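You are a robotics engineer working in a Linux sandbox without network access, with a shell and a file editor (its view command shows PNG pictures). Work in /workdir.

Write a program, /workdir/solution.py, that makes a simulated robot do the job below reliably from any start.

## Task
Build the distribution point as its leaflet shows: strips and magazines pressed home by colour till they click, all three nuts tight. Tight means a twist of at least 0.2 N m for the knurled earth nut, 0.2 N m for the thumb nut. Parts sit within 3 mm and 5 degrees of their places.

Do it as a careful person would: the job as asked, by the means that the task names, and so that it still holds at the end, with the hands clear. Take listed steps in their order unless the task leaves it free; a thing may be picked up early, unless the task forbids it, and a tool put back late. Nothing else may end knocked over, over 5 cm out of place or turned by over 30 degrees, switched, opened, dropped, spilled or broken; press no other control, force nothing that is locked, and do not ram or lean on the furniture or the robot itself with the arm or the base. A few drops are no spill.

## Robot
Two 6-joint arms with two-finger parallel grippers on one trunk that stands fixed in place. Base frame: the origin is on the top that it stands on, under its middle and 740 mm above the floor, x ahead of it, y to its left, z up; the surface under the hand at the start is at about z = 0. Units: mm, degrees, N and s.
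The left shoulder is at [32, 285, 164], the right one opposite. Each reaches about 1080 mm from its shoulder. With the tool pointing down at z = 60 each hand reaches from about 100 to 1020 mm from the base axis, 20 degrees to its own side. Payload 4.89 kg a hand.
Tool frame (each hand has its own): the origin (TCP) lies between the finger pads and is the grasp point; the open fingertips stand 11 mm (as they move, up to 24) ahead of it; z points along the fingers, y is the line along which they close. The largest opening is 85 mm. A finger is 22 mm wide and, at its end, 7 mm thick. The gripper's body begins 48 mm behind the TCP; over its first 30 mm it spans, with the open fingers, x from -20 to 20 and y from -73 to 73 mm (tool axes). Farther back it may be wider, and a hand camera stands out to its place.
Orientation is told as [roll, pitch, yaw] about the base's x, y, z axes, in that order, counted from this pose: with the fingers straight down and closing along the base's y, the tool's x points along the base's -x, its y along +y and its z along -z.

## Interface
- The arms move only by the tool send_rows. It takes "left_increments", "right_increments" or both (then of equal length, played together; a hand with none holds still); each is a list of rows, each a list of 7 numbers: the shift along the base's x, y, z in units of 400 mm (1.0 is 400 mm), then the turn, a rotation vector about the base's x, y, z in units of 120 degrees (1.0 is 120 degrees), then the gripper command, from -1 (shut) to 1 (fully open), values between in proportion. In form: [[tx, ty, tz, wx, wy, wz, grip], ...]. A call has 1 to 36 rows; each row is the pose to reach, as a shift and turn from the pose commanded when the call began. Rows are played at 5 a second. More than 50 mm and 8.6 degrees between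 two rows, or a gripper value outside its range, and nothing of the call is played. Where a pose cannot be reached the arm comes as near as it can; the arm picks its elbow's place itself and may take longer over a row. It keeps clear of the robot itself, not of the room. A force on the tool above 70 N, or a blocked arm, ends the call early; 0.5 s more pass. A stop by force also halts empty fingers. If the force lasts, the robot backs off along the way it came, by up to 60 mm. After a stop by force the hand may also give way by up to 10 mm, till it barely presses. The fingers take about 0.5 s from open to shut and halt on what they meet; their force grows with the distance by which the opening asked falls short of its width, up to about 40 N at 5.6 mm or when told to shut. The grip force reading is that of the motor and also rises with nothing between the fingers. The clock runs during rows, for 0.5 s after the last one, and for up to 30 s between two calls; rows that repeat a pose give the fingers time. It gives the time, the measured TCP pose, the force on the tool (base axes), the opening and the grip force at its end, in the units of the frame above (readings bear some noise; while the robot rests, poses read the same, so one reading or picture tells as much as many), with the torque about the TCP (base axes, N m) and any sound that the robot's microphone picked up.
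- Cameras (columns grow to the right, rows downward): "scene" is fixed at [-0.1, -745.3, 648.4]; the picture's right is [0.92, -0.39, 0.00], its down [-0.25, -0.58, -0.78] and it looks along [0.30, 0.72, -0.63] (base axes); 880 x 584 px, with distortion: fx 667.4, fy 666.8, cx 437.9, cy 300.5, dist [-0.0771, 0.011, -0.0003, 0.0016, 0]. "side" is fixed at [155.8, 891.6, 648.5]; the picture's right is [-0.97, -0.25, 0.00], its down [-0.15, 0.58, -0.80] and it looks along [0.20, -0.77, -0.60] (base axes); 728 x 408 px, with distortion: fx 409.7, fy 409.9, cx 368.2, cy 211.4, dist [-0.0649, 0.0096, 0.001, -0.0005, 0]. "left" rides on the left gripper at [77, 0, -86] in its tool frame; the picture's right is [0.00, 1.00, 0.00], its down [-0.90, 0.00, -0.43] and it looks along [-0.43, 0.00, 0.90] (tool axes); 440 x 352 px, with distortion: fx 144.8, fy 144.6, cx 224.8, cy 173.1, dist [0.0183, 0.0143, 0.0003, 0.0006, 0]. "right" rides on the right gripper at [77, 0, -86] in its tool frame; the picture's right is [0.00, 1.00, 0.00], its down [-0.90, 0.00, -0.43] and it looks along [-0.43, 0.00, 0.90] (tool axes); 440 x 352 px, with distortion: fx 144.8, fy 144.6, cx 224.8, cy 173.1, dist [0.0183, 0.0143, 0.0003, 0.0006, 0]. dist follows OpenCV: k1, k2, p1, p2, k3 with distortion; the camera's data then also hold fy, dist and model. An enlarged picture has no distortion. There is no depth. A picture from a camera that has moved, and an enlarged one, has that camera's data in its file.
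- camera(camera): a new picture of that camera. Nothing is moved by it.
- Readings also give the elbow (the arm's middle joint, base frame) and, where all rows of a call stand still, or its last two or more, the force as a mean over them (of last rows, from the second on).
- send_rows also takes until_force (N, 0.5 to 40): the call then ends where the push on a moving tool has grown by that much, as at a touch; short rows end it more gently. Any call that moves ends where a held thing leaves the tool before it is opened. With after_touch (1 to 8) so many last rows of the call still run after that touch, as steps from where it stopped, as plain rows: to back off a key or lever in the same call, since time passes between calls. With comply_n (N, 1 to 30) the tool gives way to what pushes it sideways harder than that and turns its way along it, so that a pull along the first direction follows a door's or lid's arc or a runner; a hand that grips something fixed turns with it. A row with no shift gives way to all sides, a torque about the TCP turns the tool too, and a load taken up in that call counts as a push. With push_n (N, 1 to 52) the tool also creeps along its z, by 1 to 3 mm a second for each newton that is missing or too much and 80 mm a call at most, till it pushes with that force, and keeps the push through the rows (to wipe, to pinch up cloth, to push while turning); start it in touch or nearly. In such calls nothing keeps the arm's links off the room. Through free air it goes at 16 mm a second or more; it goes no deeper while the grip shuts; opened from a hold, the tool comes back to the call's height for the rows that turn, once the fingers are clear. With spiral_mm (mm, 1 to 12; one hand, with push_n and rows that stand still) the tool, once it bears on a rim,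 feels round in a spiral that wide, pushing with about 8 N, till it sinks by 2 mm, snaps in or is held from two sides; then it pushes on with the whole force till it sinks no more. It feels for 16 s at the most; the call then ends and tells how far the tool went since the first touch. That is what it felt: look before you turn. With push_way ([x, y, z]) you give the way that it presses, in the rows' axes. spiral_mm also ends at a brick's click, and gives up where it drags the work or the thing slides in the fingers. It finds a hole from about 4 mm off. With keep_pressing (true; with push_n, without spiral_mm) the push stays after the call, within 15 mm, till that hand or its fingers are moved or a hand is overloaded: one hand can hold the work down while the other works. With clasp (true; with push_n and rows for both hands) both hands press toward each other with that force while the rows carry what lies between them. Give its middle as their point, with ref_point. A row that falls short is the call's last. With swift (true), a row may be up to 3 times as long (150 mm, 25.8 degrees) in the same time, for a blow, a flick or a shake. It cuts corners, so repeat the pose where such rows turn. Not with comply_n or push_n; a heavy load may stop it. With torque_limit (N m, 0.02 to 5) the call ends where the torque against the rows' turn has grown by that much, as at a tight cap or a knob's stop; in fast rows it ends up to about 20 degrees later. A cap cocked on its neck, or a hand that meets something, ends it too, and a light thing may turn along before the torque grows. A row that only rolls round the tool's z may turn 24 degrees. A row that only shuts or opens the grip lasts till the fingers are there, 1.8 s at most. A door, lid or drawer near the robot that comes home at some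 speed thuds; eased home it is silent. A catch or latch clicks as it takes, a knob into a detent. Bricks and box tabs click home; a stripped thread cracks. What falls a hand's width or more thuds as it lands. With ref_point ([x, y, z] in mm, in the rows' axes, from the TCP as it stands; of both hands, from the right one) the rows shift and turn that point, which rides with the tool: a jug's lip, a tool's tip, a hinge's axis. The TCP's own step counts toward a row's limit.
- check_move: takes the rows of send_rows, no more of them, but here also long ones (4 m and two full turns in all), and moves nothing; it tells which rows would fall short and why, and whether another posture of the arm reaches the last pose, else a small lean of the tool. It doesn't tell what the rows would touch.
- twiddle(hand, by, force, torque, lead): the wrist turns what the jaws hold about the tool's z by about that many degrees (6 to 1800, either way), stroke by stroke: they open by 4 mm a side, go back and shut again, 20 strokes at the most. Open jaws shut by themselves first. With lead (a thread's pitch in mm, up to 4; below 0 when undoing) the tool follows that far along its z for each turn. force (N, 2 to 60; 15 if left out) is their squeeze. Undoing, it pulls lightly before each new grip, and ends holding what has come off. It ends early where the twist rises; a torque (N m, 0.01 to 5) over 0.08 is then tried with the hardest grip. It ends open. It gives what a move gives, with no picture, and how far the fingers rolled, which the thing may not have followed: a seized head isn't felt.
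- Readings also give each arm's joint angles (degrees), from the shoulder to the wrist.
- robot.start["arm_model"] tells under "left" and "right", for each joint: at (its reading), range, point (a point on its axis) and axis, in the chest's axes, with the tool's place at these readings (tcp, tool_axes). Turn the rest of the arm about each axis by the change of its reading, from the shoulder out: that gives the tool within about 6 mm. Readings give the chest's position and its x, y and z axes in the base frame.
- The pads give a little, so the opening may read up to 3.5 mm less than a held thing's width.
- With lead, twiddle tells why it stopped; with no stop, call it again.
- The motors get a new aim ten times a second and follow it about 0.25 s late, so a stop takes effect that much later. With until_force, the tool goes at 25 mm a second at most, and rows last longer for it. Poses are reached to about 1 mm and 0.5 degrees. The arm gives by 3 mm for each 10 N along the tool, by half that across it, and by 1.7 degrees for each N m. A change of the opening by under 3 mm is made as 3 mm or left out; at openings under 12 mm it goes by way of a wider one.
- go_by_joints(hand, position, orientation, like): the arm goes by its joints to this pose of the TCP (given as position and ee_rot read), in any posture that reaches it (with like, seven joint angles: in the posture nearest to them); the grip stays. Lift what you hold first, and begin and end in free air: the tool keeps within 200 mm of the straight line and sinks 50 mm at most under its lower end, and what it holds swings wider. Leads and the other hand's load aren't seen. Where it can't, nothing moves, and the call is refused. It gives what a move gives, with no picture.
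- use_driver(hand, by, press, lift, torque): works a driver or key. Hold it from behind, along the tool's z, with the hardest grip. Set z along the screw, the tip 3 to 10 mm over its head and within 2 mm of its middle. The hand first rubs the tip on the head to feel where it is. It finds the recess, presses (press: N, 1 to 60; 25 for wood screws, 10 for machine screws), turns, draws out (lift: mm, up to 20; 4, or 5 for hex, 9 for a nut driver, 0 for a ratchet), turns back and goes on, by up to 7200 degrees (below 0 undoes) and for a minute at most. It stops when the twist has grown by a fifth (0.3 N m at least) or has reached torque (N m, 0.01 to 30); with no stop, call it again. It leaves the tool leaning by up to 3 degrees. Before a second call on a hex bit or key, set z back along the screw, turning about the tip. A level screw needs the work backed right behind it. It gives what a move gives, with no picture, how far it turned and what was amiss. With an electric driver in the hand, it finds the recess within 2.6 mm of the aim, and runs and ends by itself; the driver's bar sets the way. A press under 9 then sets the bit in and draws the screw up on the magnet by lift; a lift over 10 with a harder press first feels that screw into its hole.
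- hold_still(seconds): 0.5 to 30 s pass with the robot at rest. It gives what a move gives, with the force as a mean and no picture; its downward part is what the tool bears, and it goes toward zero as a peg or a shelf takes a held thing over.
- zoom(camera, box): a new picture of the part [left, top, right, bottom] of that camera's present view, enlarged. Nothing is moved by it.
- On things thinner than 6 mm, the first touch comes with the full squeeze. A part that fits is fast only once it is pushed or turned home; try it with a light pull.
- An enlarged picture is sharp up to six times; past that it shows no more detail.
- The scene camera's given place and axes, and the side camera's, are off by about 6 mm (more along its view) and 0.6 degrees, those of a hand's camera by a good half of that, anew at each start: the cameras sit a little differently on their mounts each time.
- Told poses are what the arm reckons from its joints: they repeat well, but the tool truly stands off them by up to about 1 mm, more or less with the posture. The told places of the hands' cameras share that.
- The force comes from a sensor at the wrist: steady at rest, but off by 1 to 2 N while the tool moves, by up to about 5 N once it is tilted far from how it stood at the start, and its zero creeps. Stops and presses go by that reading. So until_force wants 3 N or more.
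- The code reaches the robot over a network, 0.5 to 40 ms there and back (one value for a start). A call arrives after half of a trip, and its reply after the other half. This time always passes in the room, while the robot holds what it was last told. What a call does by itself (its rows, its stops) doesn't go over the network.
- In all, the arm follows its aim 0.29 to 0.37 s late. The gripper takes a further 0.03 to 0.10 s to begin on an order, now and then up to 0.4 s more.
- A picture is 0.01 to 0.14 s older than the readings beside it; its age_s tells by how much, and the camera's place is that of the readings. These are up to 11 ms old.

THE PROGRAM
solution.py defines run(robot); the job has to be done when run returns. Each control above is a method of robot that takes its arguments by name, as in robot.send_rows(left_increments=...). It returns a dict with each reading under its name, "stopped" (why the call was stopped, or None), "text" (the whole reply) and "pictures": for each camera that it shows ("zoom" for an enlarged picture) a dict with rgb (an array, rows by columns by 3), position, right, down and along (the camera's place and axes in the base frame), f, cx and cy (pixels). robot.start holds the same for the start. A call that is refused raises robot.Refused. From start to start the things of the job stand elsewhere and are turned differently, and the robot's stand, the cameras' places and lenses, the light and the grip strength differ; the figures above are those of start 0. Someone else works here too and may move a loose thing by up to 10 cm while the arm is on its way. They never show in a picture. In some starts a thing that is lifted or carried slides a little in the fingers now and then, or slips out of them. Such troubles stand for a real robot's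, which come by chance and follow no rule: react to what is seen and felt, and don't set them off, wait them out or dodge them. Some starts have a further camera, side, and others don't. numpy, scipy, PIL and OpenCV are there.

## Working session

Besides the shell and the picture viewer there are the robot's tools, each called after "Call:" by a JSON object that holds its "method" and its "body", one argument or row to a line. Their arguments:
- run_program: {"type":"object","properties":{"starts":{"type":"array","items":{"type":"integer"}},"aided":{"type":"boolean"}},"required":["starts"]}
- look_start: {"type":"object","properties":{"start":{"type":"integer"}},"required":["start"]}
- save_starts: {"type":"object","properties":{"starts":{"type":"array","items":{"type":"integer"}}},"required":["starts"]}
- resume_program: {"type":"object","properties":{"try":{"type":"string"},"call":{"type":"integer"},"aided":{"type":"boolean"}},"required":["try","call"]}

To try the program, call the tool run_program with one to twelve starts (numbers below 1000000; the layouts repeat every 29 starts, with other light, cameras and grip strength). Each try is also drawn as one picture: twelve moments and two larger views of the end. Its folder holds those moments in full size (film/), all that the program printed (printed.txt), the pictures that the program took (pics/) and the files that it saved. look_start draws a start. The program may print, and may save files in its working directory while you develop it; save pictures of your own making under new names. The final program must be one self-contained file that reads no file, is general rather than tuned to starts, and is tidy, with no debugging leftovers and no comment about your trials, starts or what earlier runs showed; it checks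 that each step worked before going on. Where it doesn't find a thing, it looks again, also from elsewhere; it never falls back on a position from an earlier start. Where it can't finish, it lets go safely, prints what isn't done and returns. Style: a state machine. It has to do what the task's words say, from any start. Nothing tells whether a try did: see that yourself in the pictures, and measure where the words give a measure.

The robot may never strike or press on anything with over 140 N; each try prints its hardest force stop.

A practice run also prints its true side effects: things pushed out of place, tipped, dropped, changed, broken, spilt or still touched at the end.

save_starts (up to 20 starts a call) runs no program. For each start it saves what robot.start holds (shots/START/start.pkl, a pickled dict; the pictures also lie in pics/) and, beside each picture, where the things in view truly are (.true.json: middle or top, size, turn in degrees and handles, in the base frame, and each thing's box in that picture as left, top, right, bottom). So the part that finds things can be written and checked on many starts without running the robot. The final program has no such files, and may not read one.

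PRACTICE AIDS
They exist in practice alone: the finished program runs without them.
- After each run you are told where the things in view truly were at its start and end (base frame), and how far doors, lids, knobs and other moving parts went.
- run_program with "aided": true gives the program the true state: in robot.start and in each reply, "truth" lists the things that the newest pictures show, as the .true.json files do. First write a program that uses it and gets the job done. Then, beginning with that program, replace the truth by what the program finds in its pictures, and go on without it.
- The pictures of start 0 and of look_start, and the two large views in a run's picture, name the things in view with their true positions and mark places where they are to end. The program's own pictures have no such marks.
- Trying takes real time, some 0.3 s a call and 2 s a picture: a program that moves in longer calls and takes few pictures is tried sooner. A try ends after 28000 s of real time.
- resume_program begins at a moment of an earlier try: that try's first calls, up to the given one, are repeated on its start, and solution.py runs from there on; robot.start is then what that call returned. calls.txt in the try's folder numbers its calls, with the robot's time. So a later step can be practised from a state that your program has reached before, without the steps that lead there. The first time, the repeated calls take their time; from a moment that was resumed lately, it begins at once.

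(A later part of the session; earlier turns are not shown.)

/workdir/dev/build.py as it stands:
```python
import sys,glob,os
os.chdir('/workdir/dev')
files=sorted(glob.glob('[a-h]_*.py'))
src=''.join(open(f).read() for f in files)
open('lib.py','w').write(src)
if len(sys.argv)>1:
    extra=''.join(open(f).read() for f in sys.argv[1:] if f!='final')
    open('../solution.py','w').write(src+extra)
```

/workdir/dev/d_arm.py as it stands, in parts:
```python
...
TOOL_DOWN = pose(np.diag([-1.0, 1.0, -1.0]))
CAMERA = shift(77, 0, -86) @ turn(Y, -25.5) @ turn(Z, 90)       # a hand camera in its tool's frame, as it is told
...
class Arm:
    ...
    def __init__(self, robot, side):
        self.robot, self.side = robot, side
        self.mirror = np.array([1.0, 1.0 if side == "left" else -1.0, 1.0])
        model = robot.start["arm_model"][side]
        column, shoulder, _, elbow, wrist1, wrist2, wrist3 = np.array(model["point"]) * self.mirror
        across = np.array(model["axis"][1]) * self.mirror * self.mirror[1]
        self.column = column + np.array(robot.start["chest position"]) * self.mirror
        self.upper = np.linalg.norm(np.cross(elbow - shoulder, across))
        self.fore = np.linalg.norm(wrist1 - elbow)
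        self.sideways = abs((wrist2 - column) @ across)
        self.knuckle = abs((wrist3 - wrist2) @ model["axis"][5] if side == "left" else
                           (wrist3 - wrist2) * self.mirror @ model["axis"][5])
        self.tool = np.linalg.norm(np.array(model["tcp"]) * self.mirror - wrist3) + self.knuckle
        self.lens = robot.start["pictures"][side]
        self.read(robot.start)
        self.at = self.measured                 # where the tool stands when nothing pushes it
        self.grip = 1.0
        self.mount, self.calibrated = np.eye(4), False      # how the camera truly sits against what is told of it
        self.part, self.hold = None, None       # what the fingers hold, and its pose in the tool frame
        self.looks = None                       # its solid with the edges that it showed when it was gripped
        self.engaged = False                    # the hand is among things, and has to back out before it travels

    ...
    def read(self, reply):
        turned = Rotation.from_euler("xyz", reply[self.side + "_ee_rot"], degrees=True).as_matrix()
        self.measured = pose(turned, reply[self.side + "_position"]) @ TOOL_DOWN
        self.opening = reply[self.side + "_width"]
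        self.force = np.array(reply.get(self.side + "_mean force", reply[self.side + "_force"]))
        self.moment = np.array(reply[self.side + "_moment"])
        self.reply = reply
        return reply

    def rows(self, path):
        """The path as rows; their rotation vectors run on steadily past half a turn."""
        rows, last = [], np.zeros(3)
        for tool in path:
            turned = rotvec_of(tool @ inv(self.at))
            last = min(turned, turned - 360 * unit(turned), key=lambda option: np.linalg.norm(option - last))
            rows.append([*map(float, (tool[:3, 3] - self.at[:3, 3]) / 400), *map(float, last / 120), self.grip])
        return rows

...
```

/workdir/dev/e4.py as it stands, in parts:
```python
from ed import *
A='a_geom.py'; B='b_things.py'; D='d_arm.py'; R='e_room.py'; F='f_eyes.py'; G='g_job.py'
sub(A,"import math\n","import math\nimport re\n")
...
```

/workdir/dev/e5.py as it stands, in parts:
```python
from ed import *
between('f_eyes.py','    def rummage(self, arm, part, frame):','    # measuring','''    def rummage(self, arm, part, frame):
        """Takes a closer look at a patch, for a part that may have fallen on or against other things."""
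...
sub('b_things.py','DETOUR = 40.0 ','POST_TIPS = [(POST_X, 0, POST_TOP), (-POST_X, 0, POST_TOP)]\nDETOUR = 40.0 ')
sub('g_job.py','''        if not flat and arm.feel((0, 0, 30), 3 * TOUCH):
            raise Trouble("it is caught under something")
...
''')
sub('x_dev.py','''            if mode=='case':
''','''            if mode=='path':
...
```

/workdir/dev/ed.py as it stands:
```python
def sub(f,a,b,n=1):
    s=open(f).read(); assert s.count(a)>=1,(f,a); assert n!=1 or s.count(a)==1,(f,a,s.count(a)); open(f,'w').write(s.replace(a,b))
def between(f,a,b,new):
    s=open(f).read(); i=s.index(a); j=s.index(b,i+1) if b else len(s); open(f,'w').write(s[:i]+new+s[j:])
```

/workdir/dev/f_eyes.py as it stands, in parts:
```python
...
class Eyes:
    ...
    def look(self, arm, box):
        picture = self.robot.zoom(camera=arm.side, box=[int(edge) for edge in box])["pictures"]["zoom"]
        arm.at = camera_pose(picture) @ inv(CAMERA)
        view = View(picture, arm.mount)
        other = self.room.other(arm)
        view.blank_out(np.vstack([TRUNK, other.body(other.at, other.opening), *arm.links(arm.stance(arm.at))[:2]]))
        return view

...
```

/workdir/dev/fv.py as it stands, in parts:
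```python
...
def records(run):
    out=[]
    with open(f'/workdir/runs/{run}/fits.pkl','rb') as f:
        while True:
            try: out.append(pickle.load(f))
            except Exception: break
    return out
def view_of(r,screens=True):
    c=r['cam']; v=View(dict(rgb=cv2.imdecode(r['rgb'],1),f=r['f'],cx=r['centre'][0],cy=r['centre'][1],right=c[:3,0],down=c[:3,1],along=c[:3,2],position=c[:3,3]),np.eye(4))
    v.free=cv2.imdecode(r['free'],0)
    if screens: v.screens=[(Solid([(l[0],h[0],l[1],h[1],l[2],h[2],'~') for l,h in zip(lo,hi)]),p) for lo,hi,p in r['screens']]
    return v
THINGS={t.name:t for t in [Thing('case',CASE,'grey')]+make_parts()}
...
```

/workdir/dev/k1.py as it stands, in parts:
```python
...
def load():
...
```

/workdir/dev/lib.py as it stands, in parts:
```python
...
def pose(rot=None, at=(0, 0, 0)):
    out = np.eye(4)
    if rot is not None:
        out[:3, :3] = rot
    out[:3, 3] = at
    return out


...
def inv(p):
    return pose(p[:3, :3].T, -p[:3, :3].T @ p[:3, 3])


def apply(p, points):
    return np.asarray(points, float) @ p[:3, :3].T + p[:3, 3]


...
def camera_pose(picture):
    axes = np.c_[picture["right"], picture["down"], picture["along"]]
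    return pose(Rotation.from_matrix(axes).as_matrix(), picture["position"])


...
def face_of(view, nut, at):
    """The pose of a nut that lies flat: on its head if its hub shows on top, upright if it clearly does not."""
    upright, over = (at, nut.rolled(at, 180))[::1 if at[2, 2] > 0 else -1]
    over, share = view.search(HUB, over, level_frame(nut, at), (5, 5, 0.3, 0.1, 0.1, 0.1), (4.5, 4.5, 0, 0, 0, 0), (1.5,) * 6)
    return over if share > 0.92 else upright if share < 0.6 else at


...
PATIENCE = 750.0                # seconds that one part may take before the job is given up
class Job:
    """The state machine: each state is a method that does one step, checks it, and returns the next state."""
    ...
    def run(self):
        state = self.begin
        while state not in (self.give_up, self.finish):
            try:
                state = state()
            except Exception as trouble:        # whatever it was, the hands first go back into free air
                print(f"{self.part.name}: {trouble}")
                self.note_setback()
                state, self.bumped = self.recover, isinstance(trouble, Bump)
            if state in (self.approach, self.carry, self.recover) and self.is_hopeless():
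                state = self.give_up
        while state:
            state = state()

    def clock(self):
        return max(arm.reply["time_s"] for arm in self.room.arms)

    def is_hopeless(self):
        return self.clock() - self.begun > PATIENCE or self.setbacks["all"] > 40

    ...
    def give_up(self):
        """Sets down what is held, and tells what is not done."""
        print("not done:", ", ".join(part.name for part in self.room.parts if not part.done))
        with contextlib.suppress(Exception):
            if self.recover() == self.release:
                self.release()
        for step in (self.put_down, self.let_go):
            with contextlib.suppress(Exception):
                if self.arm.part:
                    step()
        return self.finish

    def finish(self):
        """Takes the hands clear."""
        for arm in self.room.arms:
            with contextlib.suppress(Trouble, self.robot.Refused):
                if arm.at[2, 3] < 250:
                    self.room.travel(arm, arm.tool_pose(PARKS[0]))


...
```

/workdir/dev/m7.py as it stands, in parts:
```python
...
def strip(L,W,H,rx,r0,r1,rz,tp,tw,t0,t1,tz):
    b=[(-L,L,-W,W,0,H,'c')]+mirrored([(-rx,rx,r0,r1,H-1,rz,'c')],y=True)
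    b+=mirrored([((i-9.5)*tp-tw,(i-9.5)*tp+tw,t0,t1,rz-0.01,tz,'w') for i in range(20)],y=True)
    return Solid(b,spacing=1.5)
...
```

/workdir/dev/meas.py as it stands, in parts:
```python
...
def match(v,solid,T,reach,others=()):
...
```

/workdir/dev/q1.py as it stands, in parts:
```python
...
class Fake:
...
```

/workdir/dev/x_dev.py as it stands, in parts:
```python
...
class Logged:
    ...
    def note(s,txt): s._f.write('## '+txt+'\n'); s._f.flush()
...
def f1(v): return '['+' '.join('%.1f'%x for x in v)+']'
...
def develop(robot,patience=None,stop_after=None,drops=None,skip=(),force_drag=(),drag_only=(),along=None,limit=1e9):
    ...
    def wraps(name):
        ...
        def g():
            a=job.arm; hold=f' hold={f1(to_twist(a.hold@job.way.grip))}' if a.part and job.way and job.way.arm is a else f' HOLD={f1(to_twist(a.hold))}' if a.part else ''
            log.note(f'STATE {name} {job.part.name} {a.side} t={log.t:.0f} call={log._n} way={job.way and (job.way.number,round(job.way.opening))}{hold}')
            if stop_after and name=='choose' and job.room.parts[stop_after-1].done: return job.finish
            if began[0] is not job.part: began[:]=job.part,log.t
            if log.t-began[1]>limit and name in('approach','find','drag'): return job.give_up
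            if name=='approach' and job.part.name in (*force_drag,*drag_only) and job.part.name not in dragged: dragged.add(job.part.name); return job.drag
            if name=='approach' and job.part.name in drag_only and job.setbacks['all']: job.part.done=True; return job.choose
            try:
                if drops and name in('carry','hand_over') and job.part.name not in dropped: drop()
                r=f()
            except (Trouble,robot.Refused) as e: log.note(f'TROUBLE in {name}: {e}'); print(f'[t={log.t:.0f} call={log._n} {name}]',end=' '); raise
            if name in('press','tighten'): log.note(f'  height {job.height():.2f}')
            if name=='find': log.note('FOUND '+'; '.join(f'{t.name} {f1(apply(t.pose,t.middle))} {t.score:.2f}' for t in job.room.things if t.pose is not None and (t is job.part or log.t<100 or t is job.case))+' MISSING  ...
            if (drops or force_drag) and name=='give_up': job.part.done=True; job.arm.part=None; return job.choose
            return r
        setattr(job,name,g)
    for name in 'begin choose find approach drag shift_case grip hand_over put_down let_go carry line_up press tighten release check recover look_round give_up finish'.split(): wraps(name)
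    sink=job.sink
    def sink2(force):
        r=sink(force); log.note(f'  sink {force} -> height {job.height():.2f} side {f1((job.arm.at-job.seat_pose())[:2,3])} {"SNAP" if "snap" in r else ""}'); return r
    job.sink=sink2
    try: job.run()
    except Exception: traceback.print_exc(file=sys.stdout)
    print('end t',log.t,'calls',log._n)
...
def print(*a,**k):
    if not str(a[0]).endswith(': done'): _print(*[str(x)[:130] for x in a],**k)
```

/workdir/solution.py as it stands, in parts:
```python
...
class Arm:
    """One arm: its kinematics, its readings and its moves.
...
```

```bash
cd /workdir/dev; python3 - <<'E'
from ed import *
d='d_arm.py'
sub(d,'''        self.read(robot.start)
        self.at = self.measured ''','''        self.offsets = [np.zeros(3)]            # from the tool as it is read to the tool as pictures tell it
        self.read(robot.start)
        self.at = self.measured ''')
sub(d,'''        self.measured = pose(turned, reply[self.side + "_position"]) @ TOOL_DOWN
''','''        self.told = pose(turned, reply[self.side + "_position"]) @ TOOL_DOWN
        self.measured = self.told @ pose(at=np.median(self.offsets, 0))
''')
sub(d,'''    def rows(self, path):''','''    def align(self, picture):
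        """Takes the tool's pose from a picture of its camera, and learns how far the readings lie off that."""
        self.at = camera_pose(picture) @ inv(CAMERA)
        self.offsets.append((inv(self.told) @ self.at)[:3, 3])

    def rows(self, path):''')
sub('f_eyes.py','''        arm.at = camera_pose(picture) @ inv(CAMERA)
''','''        arm.align(picture)
''')
import glob,re,collections
S=collections.defaultdict(list)
for f in sorted(glob.glob('/workdir/runs/02[589]_*/log.txt')):
    cur=None
    for l in open(f):
        m=re.match(r'## STATE (\w+) (.*) (left|right) t=',l)
        if m:
            cur=(m[2].split()[-1],m[3]) if m[1]=='press' else None
            if cur: S[cur].append([])
        m=re.match(r'##   sink (\S+) -> height (\S+).*?(SNAP)?$',l.strip()) or re.match(r'##   (height) (\S+)()',l)
        if m and cur: S[cur][-1].append(round(float(m[2])+(-0.7 if cur[1]=='left' else 0.5),1))
for k in sorted(S): print(k, 'first',sorted(x[0] for x in S[k] if x),'\n    last',sorted(x[-1] for x in S[k] if x), '\n   ',[x for x in S[k] if len(x)>2 and k[0]=='nut'])
E
grep -n "arm.force\|self.force\|\.moment" [a-h]_*.py
```

```text
('bar', 'left') first [-0.1, 0.2, 0.4, 1.0] 
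    last [-0.1, 0.0, 0.1, 0.5] 
    []
('bar', 'right') first [-1.4, -1.2, -0.8, -0.8, -0.5, -0.4, -0.4, 0.1, 0.3, 0.3, 0.4, 1.2, 24.4] 
    last [-2.2, -1.4, -1.4, -0.9, -0.9, -0.5, -0.5, -0.4, -0.0, 0.1, 0.1, 0.3, 0.8] 
    []
('cover', 'left') first [-0.5, -0.3, -0.3, -0.2, -0.1, -0.1, 0.0, 0.1] 
    last [-0.5, -0.3, -0.2, -0.2, -0.1, -0.1, -0.1, 0.1] 
    []
('cover', 'right') first [-0.2, -0.2, 0.2, 0.2, 0.5] 
    last [-0.3, -0.1, 0.2, 0.3, 0.3] 
    []
('grommet', 'left') first [-1.0, -0.5, 0.0, 0.0, 0.1, 0.3, 1.2, 15.9, 16.6, 17.3, 18.9, 19.0, 19.9] 
    last [-1.5, -1.2, -1.0, -0.6, -0.2, -0.1, -0.0, 0.0, 0.3, 0.4, 0.5, 0.5, 1.2] 
    []
('grommet', 'right') first [-5.6, -1.2, -1.1, -0.8, -0.4, 0.0, 0.3, 0.3, 0.4, 0.8, 16.8, 17.2, 17.6, 17.7, 18.4, 18.5, 19.0, 19.1, 20.4, 21.2, 21.8] 
    last [-6.1, -1.2, -1.2, -1.1, -0.9, -0.8, -0.8, -0.7, -0.4, 0.0, 0.1, 0.3, 0.3, 0.4, 0.8, 1.0, 1.1, 1.2, 2.5, 3.8, 4.1] 
    []
('magazine', 'left') first [0.7, 0.8, 0.8, 0.8, 0.9, 1.0, 1.1, 1.1, 1.1, 1.2, 1.3, 1.3, 1.3, 1.4, 1.4, 1.4, 1.6, 1.7, 7.0, 7.4, 8.4, 8.6, 8.7] 
    last [-1.1, -0.9, -0.9, -0.8, -0.8, -0.7, -0.4, -0.4, -0.4, -0.3, -0.2, -0.1, -0.1, -0.0, -0.0, -0.0, 0.1, 0.2, 0.2, 0.2, 0.2, 0.4, 0.5] 
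    []
('magazine', 'right') first [0.6, 1.0, 1.1, 1.1, 1.2, 1.2, 1.3, 1.4, 1.4, 1.4, 1.4, 1.5, 1.5, 1.6, 1.7, 2.9, 8.4, 8.8, 9.2] 
    last [-0.7, -0.7, -0.5, -0.2, -0.2, -0.2, -0.1, -0.1, 0.0, -0.0, 0.0, 0.1, 0.1, 0.1, 0.3, 0.3, 0.4, 0.5, 1.0] 
    []
('nut', 'left') first [-3.7, 5.3, 5.3, 5.3, 5.4, 5.4, 5.5, 5.6, 5.7, 5.7, 5.7, 5.8, 6.0, 6.1, 6.2, 9.1, 10.3, 10.7, 11.2, 11.2, 11.7, 12.0, 12.2, 14.0] 
    last [-3.7, -3.5, 1.8, 5.3, 5.3, 5.3, 5.4, 5.4, 5.5, 5.5, 5.6, 5.7, 5.7, 5.7, 5.7, 5.7, 5.8, 5.8, 5.8, 5.9, 6.0, 6.1, 6.2, 6.5] 
    [[14.0, 11.1, 1.8], [12.2, 12.2, 5.8], [10.3, 5.7, 5.7], [12.0, 5.7, 5.7], [9.1, 9.0, -3.5], [10.7, 5.8, 5.8], [11.2, 8.1, 5.5], [11.7, 5.9, 5.9], [11.2, 6.5, 6.5]]
('nut', 'right') first [3.0, 4.3, 4.4, 4.6, 4.8, 4.9, 4.9, 5.0, 5.0, 5.3, 5.4, 5.5, 5.7, 6.0, 6.1, 10.5, 10.7, 10.7, 11.2] 
    last [-1.4, 3.0, 4.2, 4.3, 4.4, 4.4, 4.6, 4.8, 4.8, 4.9, 4.9, 5.0, 5.0, 5.3, 5.4, 5.5, 5.7, 6.0, 6.1] 
    [[11.2, 10.7, -1.4], [10.7, 10.6, 4.2], [10.7, 10.4, 4.4], [10.5, 4.8, 4.8]]
('strip', 'left') first [0.5, 1.1, 1.1, 1.4, 1.4, 1.4, 1.5, 1.7, 3.0, 3.1, 4.8, 4.8, 5.1, 5.2, 5.6, 7.0, 7.2] 
    last [-1.7, -1.4, -1.3, -1.0, -0.6, -0.3, -0.3, 0.0, 0.1, 0.1, 0.2, 0.2, 0.4, 0.6, 1.3, 1.6, 2.0] 
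    []
('strip', 'right') first [0.0, 0.0, 0.1, 0.8, 0.9, 0.9, 1.2, 1.2, 1.5, 1.5, 1.7, 1.7, 2.0, 2.2, 2.3, 3.1, 3.3, 3.5, 3.5, 3.8, 4.4, 4.8, 5.2, 5.3, 5.3, 5.3, 5.8] 
    last [-2.6, -1.9, -1.8, -1.5, -1.3, -1.2, -1.1, -0.6, -0.5, -0.5, -0.4, -0.4, -0.1, -0.1, -0.1, -0.1, -0.0, 0.1, 0.2, 0.2, 0.2, 0.3, 0.3, 0.6, 0.6, 2.2, 2.3] 
    []
d_arm.py:164:        self.force = np.array(reply.get(self.side + "_mean force", reply[self.side + "_force"]))
d_arm.py:165:        self.moment = np.array(reply[self.side + "_moment"])
```

```bash
cd /workdir/dev; python3 - <<'E'
from ed import *
g='g_job.py'
sub(g,'''            if state in (self.approach, self.carry, self.recover) and self.is_hopeless():''','''            if state in (self.choose, self.approach, self.carry, self.recover) and self.is_hopeless():''')
sub(g,'''        return self.clock() - self.begun > PATIENCE or self.setbacks["all"] > 40''','''        return self.setbacks["all"] > 40 or not self.part.seated and self.clock() - self.begun > PATIENCE''')
sub(g,'''            with contextlib.suppress(Trouble, self.robot.Refused):
                if arm.at[2, 3] < 250:''','''            with contextlib.suppress(Exception):
                if arm.at[2, 3] < 250:''')
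d='d_arm.py'
sub(d,'''        self.force = np.array(reply.get(self.side + "_mean force", reply[self.side + "_force"]))
        self.moment = np.array(reply[self.side + "_moment"])
''','')
x='x_dev.py'
sub(x,"press tighten release check recover look_round give_up finish'","press turn_over tighten release check recover look_round give_up finish'")
sub(x,'''end=' '); raise
''','''end=' '); raise
            except Exception: log.note('CRASH '+traceback.format_exc()); print('CRASH in',name); raise
''')
E
cat x_run.py; grep -n "\.force\b\|\.moment" x_dev.py; python3 build.py x_dev.py x_run.py; python3 -c "
import ast;ast.parse(open('/workdir/solution.py').read())"; python3 -m pyflakes lib.py 2>&1 | head; python3 - <<'E'
import sys; sys.path.insert(0,'/workdir/dev')
from fv import *
from q1 import Fake
for r in records('029_start36'):
    if r['caller']=='measure_lying' and 'nut' in r['name'] and r['n']<800 and abs(r['at'][2,2])>0.95:
        a=face_of(view_of(r),THINGS[r['name']],r['at']); print(r['n'],r['name'],r['at'][2,2].round(1),a[2,2].round(1),f1(apply(a,THINGS[r['name']].middle)))
st=pickle.load(open('/workdir/shots/3/start.pkl','rb')); j=Job(Fake(st)); print(j.clock(),j.is_hopeless())
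E
```

```text
def run(robot):
    key=[round(v) for v in robot.start["left_position"]]
    develop(robot,patience=60)
python3.13: No module named pyflakes
116 earth nut 1.0 1.0 [477.7 -48.6   7.9]
120 earth nut 1.0 1.0 [477.6 -49.0   7.8]
567 first thumb nut 1.0 1.0 [478.8 185.9   7.8]
567 first thumb nut 1.0 1.0 [478.8 185.9   7.8]
571 first thumb nut 1.0 1.0 [478.7 185.7   7.7]
604 second thumb nut 1.0 -1.0 [523.6  41.0   7.5]
604 second thumb nut 1.0 -1.0 [523.6  41.0   7.5]
608 second thumb nut 1.0 -1.0 [523.3  41.1   8.0]
798 second thumb nut 1.0 1.0 [261.1  85.2  89.0]
798 second thumb nut 1.0 1.0 [261.1  85.2  89.0]
0.0 False
```

```bash
cd /workdir/dev; printf '\ndef run(robot):\n    develop(robot)\n' > x_run.py; python3 build.py x_dev.py x_run.py; tail -4 ../solution.py
```

```text
    if not str(a[0]).endswith(': done'): _print(*[str(x)[:130] for x in a],**k)

def run(robot):
    develop(robot)
```

Call:
{"method": "run_program", "body": {
  "starts": [102,104,105,108]
}}

```text
start 102: the program ran to its end; ended at 1158 s after 556 calls; force stops 0; side effects: none; picture: runs/030_start102/film.png
truly, at the start (base frame, mm): distribution case middle [310.0, -4.0, 49.0], turned -105.0 degrees; cable grommet middle [506.0, -138.0, 10.0], turned -81.0 degrees; cable grommet middle [176.0, -356.0, 10.0], turned 132.0 degrees; earth bar middle [458.0, -198.0, 6.0], turned 23.0 degrees; case cover middle [257.0, 271.0, 38.0], turned -162.0 degrees; terminal strip middle [364.0, -249.0, 10.0], turned -86.0 degrees; arrester magazine middle [413.0, -389.0, 14.0], turned -8.0 degrees; terminal strip middle [93.0, -82.0, 10.0], turned 7.0 degrees; arrester magazine middle [386.0, -341.0, 14.0], turned 2.0 degrees; terminal strip middle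 [308.0, -227.0, 16.0], turned -93.0 degrees; arrester magazine middle [359.0, -492.0, 11.0], turned -63.0 degrees; knurled earth nut middle [468.0, -142.0, 8.0], turned 97.0 degrees; thumb nut middle [481.0, 44.0, 8.0], turned -87.0 degrees; thumb nut middle [470.0, -72.0, 8.0], turned 15.0 degrees; distribution point leaflet middle [626.0, -35.0, 133.0], turned -90.0 degrees
truly, at the end (base frame, mm): distribution case middle [315.0, -5.0, 49.0], turned -104.0 degrees; cable grommet middle [241.0, 81.0, 22.0], turned -105.0 degrees; cable grommet middle [210.0, -45.0, 22.0], turned 76.0 degrees; earth bar middle [257.0, 10.0, 28.0], turned 76.0 degrees; case cover middle [315.0, -4.0, 70.0], turned -104.0 degrees; terminal strip middle [377.0, -21.0, 38.0], turned 75.0 degrees; arrester magazine middle [377.0, -21.0, 57.0], turned 76.0 degrees; terminal strip middle [340.0, -11.0, 38.0], turned 76.0 degrees; arrester magazine middle [340.0, -11.0, 57.0], turned 75.0 degrees; terminal strip middle [303.0, -2.0, 38.0], turned -104.0 degrees; arrester magazine middle [303.0, -2.0, 57.0], turned 76.0 degrees; knurled earth nut middle [257.0, 10.0, 42.0], turned 146.0 degrees; thumb nut middle [293.0, -89.0, 94.0], turned -81.0 degrees; thumb nut middle [336.0, 79.0, 94.0], turned 27.0 degrees
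truly, parts that move: white kit box right lid wing turns from 90 (shut) to 0 (open) degrees: 0 at the start, 0 to 0 on the way, 0 at the end; white kit box lid flap turns from 90 (shut) to 0 (open) degrees: 0 at the start, 0 to 0 on the way, 0 at the end
end t 1158.2 calls 556

start 104: the program ran to its end; ended at 1155 s after 565 calls; force stops 0; side effects: none; picture: runs/030_start104/film.png
truly, at the start (base frame, mm): distribution case middle [276.0, 50.0, 49.0], turned 1.0 degrees; cable grommet middle [439.0, -301.0, 10.0], turned -11.0 degrees; cable grommet middle [453.0, 76.0, 10.0], turned 115.0 degrees; earth bar middle [474.0, -162.0, 6.0], turned -11.0 degrees; case cover middle [372.0, 359.0, 38.0], turned -165.0 degrees; terminal strip middle [361.0, -191.0, 10.0], turned 86.0 degrees; arrester magazine middle [342.0, -309.0, 14.0], turned -7.0 degrees; terminal strip middle [173.0, -157.0, 10.0], turned -88.0 degrees; arrester magazine middle [96.0, -162.0, 11.0], turned 93.0 degrees; terminal strip middle [236.0, -158.0, 16.0], turned -99.0 degrees; arrester magazine middle [245.0, -405.0, 11.0], turned -135.0 degrees; knurled earth nut middle [436.0, -58.0, 8.0], turned -116.0 degrees; thumb nut middle [457.0, 205.0, 8.0], turned -33.0 degrees; thumb nut middle [440.0, 23.0, 8.0], turned -50.0 degrees; distribution point leaflet middle [626.0, 65.0, 133.0], turned -90.0 degrees
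truly, at the end (base frame, mm): distribution case middle [273.0, 49.0, 49.0], turned 0.0 degrees; cable grommet middle [338.0, -43.0, 22.0], turned -1.0 degrees; cable grommet middle [209.0, -42.0, 22.0], turned 180.0 degrees; earth bar middle [273.0, -10.0, 28.0], turned 0.0 degrees; case cover middle [274.0, 49.0, 70.0], turned 180.0 degrees; terminal strip middle [274.0, 113.0, 38.0], turned 0.0 degrees; arrester magazine middle [274.0, 113.0, 57.0], turned 0.0 degrees; terminal strip middle [274.0, 75.0, 38.0], turned 180.0 degrees; arrester magazine middle [274.0, 75.0, 57.0], turned -180.0 degrees; terminal strip middle [273.0, 37.0, 38.0], turned 0.0 degrees; arrester magazine middle [273.0, 37.0, 57.0], turned 0.0 degrees; knurled earth nut middle [273.0, -11.0, 42.0], turned -133.0 degrees; thumb nut middle [186.0, 50.0, 94.0], turned -98.0 degrees; thumb nut middle [360.0, 49.0, 94.0], turned -76.0 degrees; scrap tray middle [385.0, 585.0, 13.0], turned -93.0 degrees
truly, parts that move: white kit box lid flap turns from 90 (shut) to 0 (open) degrees: 0 at the start, 0 to 0 on the way, 0 at the end; white kit box right lid wing turns from 90 (shut) to 0 (open) degrees: 0 at the start, 0 to 0 on the way, 0 at the end
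end t 1155.3 calls 565

start 105: the program ran to its end; ended at 1244 s after 582 calls; force stops 0; side effects: none; picture: runs/030_start105/film.png
truly, at the start (base frame, mm): distribution case middle [344.0, -136.0, 49.0], turned -89.0 degrees; cable grommet middle [156.0, -277.0, 10.0], turned -165.0 degrees; cable grommet middle [487.0, -24.0, 10.0], turned -45.0 degrees; earth bar middle [100.0, -222.0, 6.0], turned 81.0 degrees; case cover middle [289.0, 145.0, 38.0], turned -1.0 degrees; terminal strip middle [435.0, -356.0, 10.0], turned 178.0 degrees; arrester magazine middle [303.0, -486.0, 14.0], turned -8.0 degrees; terminal strip middle [210.0, -370.0, 16.0], turned -89.0 degrees; arrester magazine middle [306.0, -436.0, 14.0], turned 4.0 degrees; terminal strip middle [265.0, -324.0, 16.0], turned -86.0 degrees; arrester magazine middle [155.0, -568.0, 11.0], turned 1.0 degrees; knurled earth nut middle [461.0, -279.0, 8.0], turned -75.0 degrees; thumb nut middle [485.0, -90.0, 8.0], turned -142.0 degrees; thumb nut middle [479.0, -196.0, 8.0], turned -99.0 degrees; distribution point leaflet middle [629.0, -153.0, 133.0], turned -93.0 degrees; white kit box lid flap middle [150.0, -811.0, 1.0], turned to 0.0 degrees (shut 90.0, open 0.0)
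truly, at the end (base frame, mm): distribution case middle [344.0, -136.0, 49.0], turned -89.0 degrees; cable grommet middle [253.0, -201.0, 22.0], turned -90.0 degrees; cable grommet middle [252.0, -72.0, 22.0], turned -89.0 degrees; earth bar middle [285.0, -137.0, 28.0], turned 91.0 degrees; case cover middle [344.0, -135.0, 70.0], turned -90.0 degrees; terminal strip middle [408.0, -135.0, 38.0], turned 90.0 degrees; arrester magazine middle [408.0, -135.0, 57.0], turned 90.0 degrees; terminal strip middle [370.0, -135.0, 38.0], turned 90.0 degrees; arrester magazine middle [370.0, -135.0, 57.0], turned 90.0 degrees; terminal strip middle [332.0, -136.0, 38.0], turned -90.0 degrees; arrester magazine middle [332.0, -136.0, 57.0], turned 90.0 degrees; knurled earth nut middle [284.0, -136.0, 42.0], turned -49.0 degrees; thumb nut middle [345.0, -223.0, 94.0], turned -164.0 degrees; thumb nut middle [344.0, -49.0, 94.0], turned 86.0 degrees; bell leaflet middle [625.0, 625.0, 133.0], turned -90.0 degrees; bell base middle [340.0, 625.0, 37.0], turned -90.0 degrees
truly, parts that move: white kit box lid flap turns from 90 (shut) to 0 (open) degrees: 0 at the start, 0 to 0 on the way, 0 at the end; white kit box right lid wing turns from 90 (shut) to 0 (open) degrees: 0 at the start, 0 to 0 on the way, 0 at the end
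[t=342 call=190 grip] second grommet: the second grommet is not where it was
[t=480 call=276 grip] orange strip: the left arm did not get through: it fell short
end t 1243.6 calls 582

start 108: the program ran to its end; ended at 1284 s after 614 calls; force stops 0; side effects: none; picture: runs/030_start108/film.png
truly, at the start (base frame, mm): distribution case middle [330.0, 65.0, 49.0], turned -90.0 degrees; cable grommet middle [256.0, -105.0, 10.0], turned -156.0 degrees; cable grommet middle [138.0, -197.0, 10.0], turned -55.0 degrees; earth bar middle [211.0, -350.0, 6.0], turned -35.0 degrees; case cover middle [353.0, 356.0, 38.0], turned -52.0 degrees; terminal strip middle [414.0, -121.0, 10.0], turned -48.0 degrees; arrester magazine middle [375.0, -316.0, 14.0], turned -11.0 degrees; terminal strip middle [163.0, -96.0, 10.0], turned 139.0 degrees; arrester magazine middle [351.0, -238.0, 14.0], turned 8.0 degrees; terminal strip middle [321.0, -119.0, 16.0], turned -82.0 degrees; arrester magazine middle [318.0, -414.0, 11.0], turned -86.0 degrees; knurled earth nut middle [462.0, -33.0, 8.0], turned -84.0 degrees; thumb nut middle [487.0, 153.0, 8.0], turned 116.0 degrees; thumb nut middle [469.0, 48.0, 8.0], turned -126.0 degrees; distribution point leaflet middle [627.0, 75.0, 133.0], turned -93.0 degrees
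truly, at the end (base frame, mm): distribution case middle [327.0, 63.0, 49.0], turned -89.0 degrees; cable grommet middle [234.0, 127.0, 22.0], turned 91.0 degrees; cable grommet middle [236.0, -3.0, 22.0], turned -89.0 degrees; earth bar middle [267.0, 64.0, 28.0], turned -89.0 degrees; case cover middle [327.0, 64.0, 70.0], turned -89.0 degrees; terminal strip middle [391.0, 64.0, 38.0], turned 91.0 degrees; arrester magazine middle [391.0, 64.0, 57.0], turned 91.0 degrees; terminal strip middle [353.0, 64.0, 38.0], turned 91.0 degrees; arrester magazine middle [353.0, 64.0, 57.0], turned 91.0 degrees; terminal strip middle [315.0, 63.0, 38.0], turned -89.0 degrees; arrester magazine middle [315.0, 63.0, 57.0], turned 91.0 degrees; knurled earth nut middle [267.0, 63.0, 42.0], turned -83.0 degrees; thumb nut middle [328.0, -24.0, 94.0], turned -132.0 degrees; thumb nut middle [326.0, 150.0, 94.0], turned -132.0 degrees; scrap tray middle [385.0, 585.0, 13.0], turned -93.0 degrees
truly, parts that move: white kit box lid flap turns from 90 (shut) to 0 (open) degrees: 0 at the start, 0 to 0 on the way, 0 at the end; white kit box right lid wing turns from 90 (shut) to 0 (open) degrees: 0 at the start, 0 to 0 on the way, 0 at the end
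[t=113 call=118 check] earth bar: it sits 4.0 mm and 1.1 degrees off its seat
[t=415 call=227 grip] second grommet: the second grommet is not where it was
end t 1284.2 calls 614
```

```bash
cd /workdir/dev; python3 sl.py 030_start105 184 200 | cut -c1-200; echo; python3 sl.py 030_start105 268 282 all | cut -c1-260; echo; python3 sl.py 030_start108 104 135 all | grep -v check_move | cut -c1-220; echo; python3 sl.py 030_start108 221 232 | cut -c1-200; grep -c "torque asked" ../runs/030*/log.txt; grep -c "heard: snap" ../runs/030*/log.txt
```

```text
see 186_61 lying second grommet q=0.87 like=0.85/1.0 d=[1.5 1.6 -0.1 -0.1 0.1 -0.1] at=[487.0 -23.1 -0.1] yaw=135.2 up=[0 0 1] px=4.4 cpu=0.2
STATE grip second grommet left t=337 call=187 way=(35,31)
see 190_62 lying second grommet q=0.14 like=-0.00/1.0 d=[-4.2 -1.4 0 0 0.0 5.5] at=[491.0 -25.0 -0] yaw=140.7 up=[0 0 1] px=5.8 cpu=0.2
TROUBLE in grip: the second grommet is not where it was
STATE recover second grommet left t=342 call=190 way=(35,31)
STATE find second grommet left t=348 call=193 way=(35,31)
see 199_63 identify second grommet~ q=0.85 like=0.88/1.0 d=[1.8 0.5 0.3 0 0 -1.4] at=[527.0 46.7 0.3] yaw=88.6 up=[0 0 1] px=2.3 cpu=0.8
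see 200_64 identify second grommet~ q=0.61 like=0.78/1.0 d=[9.0 -0.1 15.9 -29.9 -86.4 -29.9] at=[489.0 -195.3 15.9] yaw=-159.3 up=[1.0 0 -0] px=2.6 cpu=0.8
see 200_65 identify second thumb nut~ q=0.75 like=0.90/1.0 d=[0.8 0 0.3 0 0 -14.4] at=[480.8 -195.1 0.3] yaw=-14.4 up=[0 0 1] px=2.5 cpu=0.0

see 268_89 lying orange strip q=0.82 like=0.83/1.0 d=[-0.6 2.9 -0.7 0.1 0 -0] at=[209.8 -370.0 -0.7] yaw=91.3 up=[0 0 1] px=2.1 cpu=0.3
#269 L check_move {left: 1r [-2.1,-18.9,-68.6,-0.2,-0.1,-0.1,-0.2]} -> every row is in reach
STATE grip orange strip left t=470 call=269 way=(255,36)
#270 L {left: 4r [-2.3,-8,-28,-0.2,-0.1,-0.1,-0.2]} -> t471.8; p[210.1,-353.9,69.6]; r[-0.2,-15.2,-88.5]; F[0.2,0.2,1.5]; M[0.02,0.02,0.01]; w35.9; ff0.1;
#271 L {left: 15r [0.2,-10.9,-40.6,0,0,0,-0.2],until_force: 6.0} -> t475.5; p[210.8,-363.8,29.2]; r[-0.2,-15.2,-88.5]; F[0.4,0.8,1]; M[-0.07,0.07,0.01]; w35.9; ff0.0;
see 272_90 lying orange strip q=0.67 like=0.81/1.0 d=[0 0 -0.6 -0.2 -0.1 0.1] at=[209.9 -370.0 -0.6] yaw=91.4 up=[0 0 1] px=2.5 cpu=0.2
#273 L {left: 2r [-0.8,-0.2,-0.1,0.3,-0.3,0,-0.2],until_force: 6.0} -> t476.8; p[209.9,-364.9,29.6]; r[0.3,-14.7,-88.6]; F[0.5,0.5,1.1]; M[-0.03,0.06,-0.01]; w35.9; ff0.1;
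#274 L {left: 1r [0,0,0,0,0,0,-1]} -> t477.9; p[209.9,-364.8,29.7]; r[0.3,-14.7,-88.6]; mF[0.49,0.62,1.27]; M[-0.06,0.06,0.01]; w19.9; ff32.8;
see 275_91 learn_hold orange strip q=0.62 like=0.00/0.0 d=[0.8 0.2 0.2 0 -0.2 -0.1] at=[210.2 -370.2 -0.7] yaw=91.5 up=[0 0 1] px=2.3 cpu=0.0
#276 L {left: 5r [0,0,70,0,0,0,-1]} -> t479.5; p[209.7,-364.4,88.7]; r[0.3,-14.7,-88.6]; F[0.5,0.9,0.2]; M[-0.09,0.07,-0.03]; w19.9; ff32.6;  left hand out of reach,approached as far as the arm can: row 4 (row 4: the arm would meet the other arm; short by 10.0
TROUBLE in grip: the left arm did not get through: it fell short
STATE recover orange strip left t=480 call=276 way=(255,36) hold=[0.8 0.2 0.2 0 -0.2 -0.1]
#277 R hold_still {seconds: 0.5} -> t480.5; p[10.9,-772.9,442.2]; r[0.2,-0.4,-119.8]; mF[1.19,0.65,0.37]; M[-0.06,0.18,0]; w22.9; ff0.0;
#278 L {left: 15r [0,0,40,0,0,0,-1],until_force: 6.0} -> t481.5; p[210,-364.5,89.8]; r[0.3,-14.7,-88.6]; F[0.3,0.8,0]; M[-0.08,0.04,-0.01]; w19.9; ff33.0;  left hand out of reach,approached as far as the arm can: row 2 (row 2: the arm would meet the other arm;
STATE look_round orange strip left t=482 call=278 way=(255,36) hold=[0.8 0.2 0.2 0 -0.2 -0.1]
#279 L check_move {left: 30r [197.3,864,353,7.8,16.2,122.8,-1]} -> every row is in reach
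#280 L {left: 31r [197.3,864,353,7.8,16.2,122.8,-1]} -> t488.6; p[406.8,499.6,442.5]; r[0,0,34.9]; F[0.1,0.2,-0.1]; M[-0.03,-0.01,-0.01]; w19.9; ff32.7;
#281 R check_move {right: 30r [198.9,485.6,-112.7,-0.2,0.8,209.8,-0.5]} -> every row is in reach
#282 R {right: 24r [277.1,389.4,-88.3,-0,0.6,164.3,1]} -> t494.2; p[287.6,-383.6,353.9]; r[0,0,44.5]; F[1,0.3,0.2]; M[-0.04,0.15,-0.01]; w84.8; ff0.1;

see 104_38 lying case q=0.85 like=0.76/0.9 d=[0.7 -0.5 0 0.1 0 0] at=[330.6 64.5 -0] yaw=-89.9 up=[0 0 1] px=0.9 cpu=0.7
see 105_39 hold earth bar* q=0.60 like=0.00/0.0 d=[0 0 0 0 0.0 0.1] at=[270.6 65.7 120.4] yaw=90.2 up=[0 0 1] px=3.4 cpu=0.1
STATE line_up earth bar left t=96 call=106 way=(105,30) hold=[0.3 0.1 -0.1 0.1 0.9 -0.1]
#107 L {left: 4r [-0.2,-1.1,-30.8,-0.4,-0.3,-0.1,-1]} -> t98.9; p[269.4,63.9,117]; r[0.5,-1.3,-89.9]; F[0,0,-0.4]; M[-0.02,0.01,0.01]; w14.1; ff41.0;
#108 L {left: 4r [0,0,-30.8,0,0,0,-1]} -> t100.3; p[269.5,64.1,86]; r[0.5,-1.3,-89.9]; F[0.1,0.1,-1]; M[-0.03,0.03,-0.01]; w14.1; ff40.8;
see 109_40 hold earth bar* q=0.67 like=0.00/0.0 d=[0 0 0 0 0 0.1] at=[270.1 63.8 58.9] yaw=90.1 up=[0 0 1] px=3.4 cpu=0.1
see 110_41 seat case q=0.96 like=0.00/0.0 d=[0.2 0.1 -0.2 0 -0.1 -0] at=[330.6 64.3 -0.2] yaw=-89.9 up=[0 0 1] px=2.4 cpu=0.1
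#111 L {left: 2r [0.6,0.3,-0.1,0.3,0.4,-0,-1]} -> t102.1; p[270.6,64.4,85.6]; r[-0.1,-0.9,-89.9]; F[-0.3,0.6,-0.8]; M[-0.09,-0.03,0]; w14.1; ff41.2;
STATE press earth bar left t=102 call=111 way=(105,30) hold=[0.3 0.1 -0.1 0.1 0.8 -0.1]
#112 L {left: 16r [0,0,-43.1,0,0,0,-1],until_force: 6.0} -> t105.6; p[270.5,64.2,49.5]; r[-0.1,-0.9,-89.9]; F[0.5,0.4,0.5]; M[-0.05,0.1,-0.03]; w14.1; ff41.3;  STOP 15 (left hand): FORCE;
sink 6.0 -> height 0.90 side [-0.1 -0.5]
#113 L {left: 4r [0,0,-8.4,0,0,0,-1],until_force: 10.0} -> t106.8; p[270.5,64,49]; r[-0.1,-0.5,-89.9]; F[0.1,0.3,0.8]; M[-0.06,0.01,-0.03]; w14.1; ff40.8;  STOP 4 (left hand): FORCE;
sink 10.0 -> height 0.40 side [-0.1 -0.7]
height 0.40
STATE release earth bar left t=107 call=113 way=(105,30) hold=[0.3 0.1 -0.1 0.1 0.8 -0.1]
#114 L {left: 1r [0,0,0,0,0,0,-0.5]} -> t107.9; p[270.6,64,49]; r[-0.1,-0.5,-89.9]; mF[0.23,0.31,0.44]; M[-0.07,0.02,-0.02]; w21.7; ff0.0;
#115 L {left: 13r [0.1,0.3,35,0,0,0,-0.5],until_force: 12.0} -> t111.2; p[270.1,64.2,84.1]; r[-0.1,-0.5,-89.9]; F[0.1,0,0.2]; M[0,0.01,0]; w21.7; ff0.0;
#116 L {left: 4r [0.1,0.3,35,0,0,0,-0.5]} -> t112.7; p[270.9,64.6,119.2]; r[-0.1,-0.5,-89.9]; F[0,0.1,-0.4]; M[-0.04,0.02,-0.01]; w21.7; ff0.2;
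STATE check earth bar left t=113 call=116 way=(105,30)
see 117_42 lying case q=0.82 like=0.72/0.9 d=[0.1 0 -0.2 0.1 -0.1 -0] at=[330.6 64.2 -0.2] yaw=-89.9 up=[0 0 1] px=0.8 cpu=0.6
see 118_43 seated earth bar q=0.78 like=0.79/0.9 d=[2.1 0.3 -3.3 -0.3 -1.1 0.1] at=[270.9 61.9 18.4] yaw=-89.8 up=[0 0 1] px=3.0 cpu=0.3
TROUBLE in check: it sits 4.0 mm and 1.1 degrees off its seat
STATE recover earth bar left t=113 call=118 way=(105,30)
#119 R hold_still {seconds: 0.5} -> t114.8; p[-182.5,-680.9,441.5]; r[-0.1,-0.1,-154.9]; mF[-0.06,-0.07,0.12]; M[0.04,0.01,0]; w85.1; ff0.1;
STATE approach earth bar left t=115 call=119 way=(105,30)
#121 L {left: 21r [136.2,435.9,323.3,0.4,0.5,124.9,-0.5]} -> t122.8; p[406.4,500.7,442.2]; r[-0.2,0.1,34.9]; F[0.2,-0.1,-0.2]; M[0,0.03,0.01]; w21.7; ff0.2;
#123 R {right: 25r [714.1,266.4,-181.6,1.2,0.3,164.9,-0.3]} -> t128.7; p[531.6,-413.7,260.3]; r[-0.2,0.8,10]; F[0,0.3,-0.3]; M[-0.03,-0.02,0.01]; w30.0; ff0.0;
#124 R {right: 17r [-260.9,477.1,-146,0.1,0.6,80.2,-0.3]} -> t132.8; p[270.6,62.9,113.8]; r[0.3,0.9,90]; F[-0.1,-0.1,0.2]; M[0.01,-0.02,0.01]; w30.0; ff0.1;
see 125_44 lying earth bar q=0.79 like=0.76/0.9 d=[-2.6 -0.7 4.0 -0.7 0.4 0.1] at=[270.2 64.5 22.4] yaw=-89.7 up=[0 0 1] px=3.1 cpu=0.6
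see 125_45 lying earth bar q=0.79 like=0.76/0.9 d=[-2.6 -0.7 4.0 -0.7 0.4 0.1] at=[270.2 64.5 22.4] yaw=-89.7 up=[0 0 1] px=3.1 cpu=1.3
STATE grip earth bar right t=133 call=126 way=(105,30)
#127 R {right: 2r [0.1,2,-23.4,0.2,0.7,0.3,-0.3]} -> t135.9; p[270.5,64.4,90.7]; r[1,0.7,90.4]; F[-0.1,0,0]; M[-0.01,0,0.01]; w30.0; ff0.0;
#128 R {right: 16r [-0.7,-0.5,-42,0,0,0,-0.3],until_force: 6.0} -> t139.8; p[269.8,64.5,48.7]; r[1,0.7,90.4]; F[0.3,-0.1,-0.1]; M[0.01,0.04,0]; w30.0; ff0.0;
see 129_46 lying earth bar q=0.83 like=0.75/0.9 d=[0.8 0.2 1.5 0.2 -0.7 -0.1] at=[270.4 63.7 24] yaw=-89.8 up=[0 0 1] px=4.0 cpu=0.3
#130 R {right: 2r [0.5,-0.6,1.1,-0.7,-0.3,-0.2,-0.3],until_force: 6.0} -> t141.3; p[270,63.7,49.7]; r[0.7,1.7,90.4]; F[-0.1,0.2,0.2]; M[-0.05,-0.03,0]; w30.0; ff0.1;
#131 R {right: 1r [0,0,0,0,0,0,-1]} -> t142.4; p[270,63.7,49.7]; r[0.7,1.7,90.4]; mF[-0.33,0.04,0.14]; M[-0.03,0.02,0]; w14.1; ff40.6;
see 132_47 learn_hold earth bar q=0.80 like=0.00/0.0 d=[0 0 -0.2 0.1 -0.5 0.3] at=[270.0 63.7 24.1] yaw=-89.9 up=[0 0 1] px=3.4 cpu=0.0
#133 R {right: 28r [0,0,80,0,0,0,-1],until_force: 18.0} -> t148.8; p[270.7,63.5,129.5]; r[0.7,1.7,90.4]; F[-0.5,0.2,-1.5]; M[-0.03,-0.09,-0.01]; w14.1; ff40.5;
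see 134_48 hold earth bar* q=0.79 like=0.00/0.0 d=[0 0 0 0 0 -0.1] at=[270.6 63.1 103.7] yaw=-89.8 up=[0 0 1] px=3.3 cpu=0.0
STATE carry earth bar right t=149 call=134 way=(105,30) hold=[0 0 -0.2 0 -0.5 0.2]

see 223_79 lying second grommet q=0.91 like=0.90/1.0 d=[-0.5 -0.9 0 -0.1 0 -0] at=[256.0 -105.8 0] yaw=24.1 up=[0 0 1] px=4.2 cpu=0.3
STATE grip second grommet left t=410 call=224 way=(35,31)
see 227_80 lying second grommet q=0.14 like=-0.00/1.0 d=[-1.9 0.2 0 0 0 8] at=[254.3 -106.4 -0] yaw=32.0 up=[0 0 1] px=5.8 cpu=0.3
TROUBLE in grip: the second grommet is not where it was
STATE recover second grommet left t=415 call=227 way=(35,31)
STATE find second grommet left t=421 call=230 way=(35,31)
../runs/030_start102/log.txt:3
../runs/030_start104/log.txt:3
../runs/030_start105/log.txt:3
../runs/030_start108/log.txt:3
../runs/030_start102/log.txt:6
../runs/030_start104/log.txt:6
../runs/030_start105/log.txt:6
../runs/030_start108/log.txt:6
```

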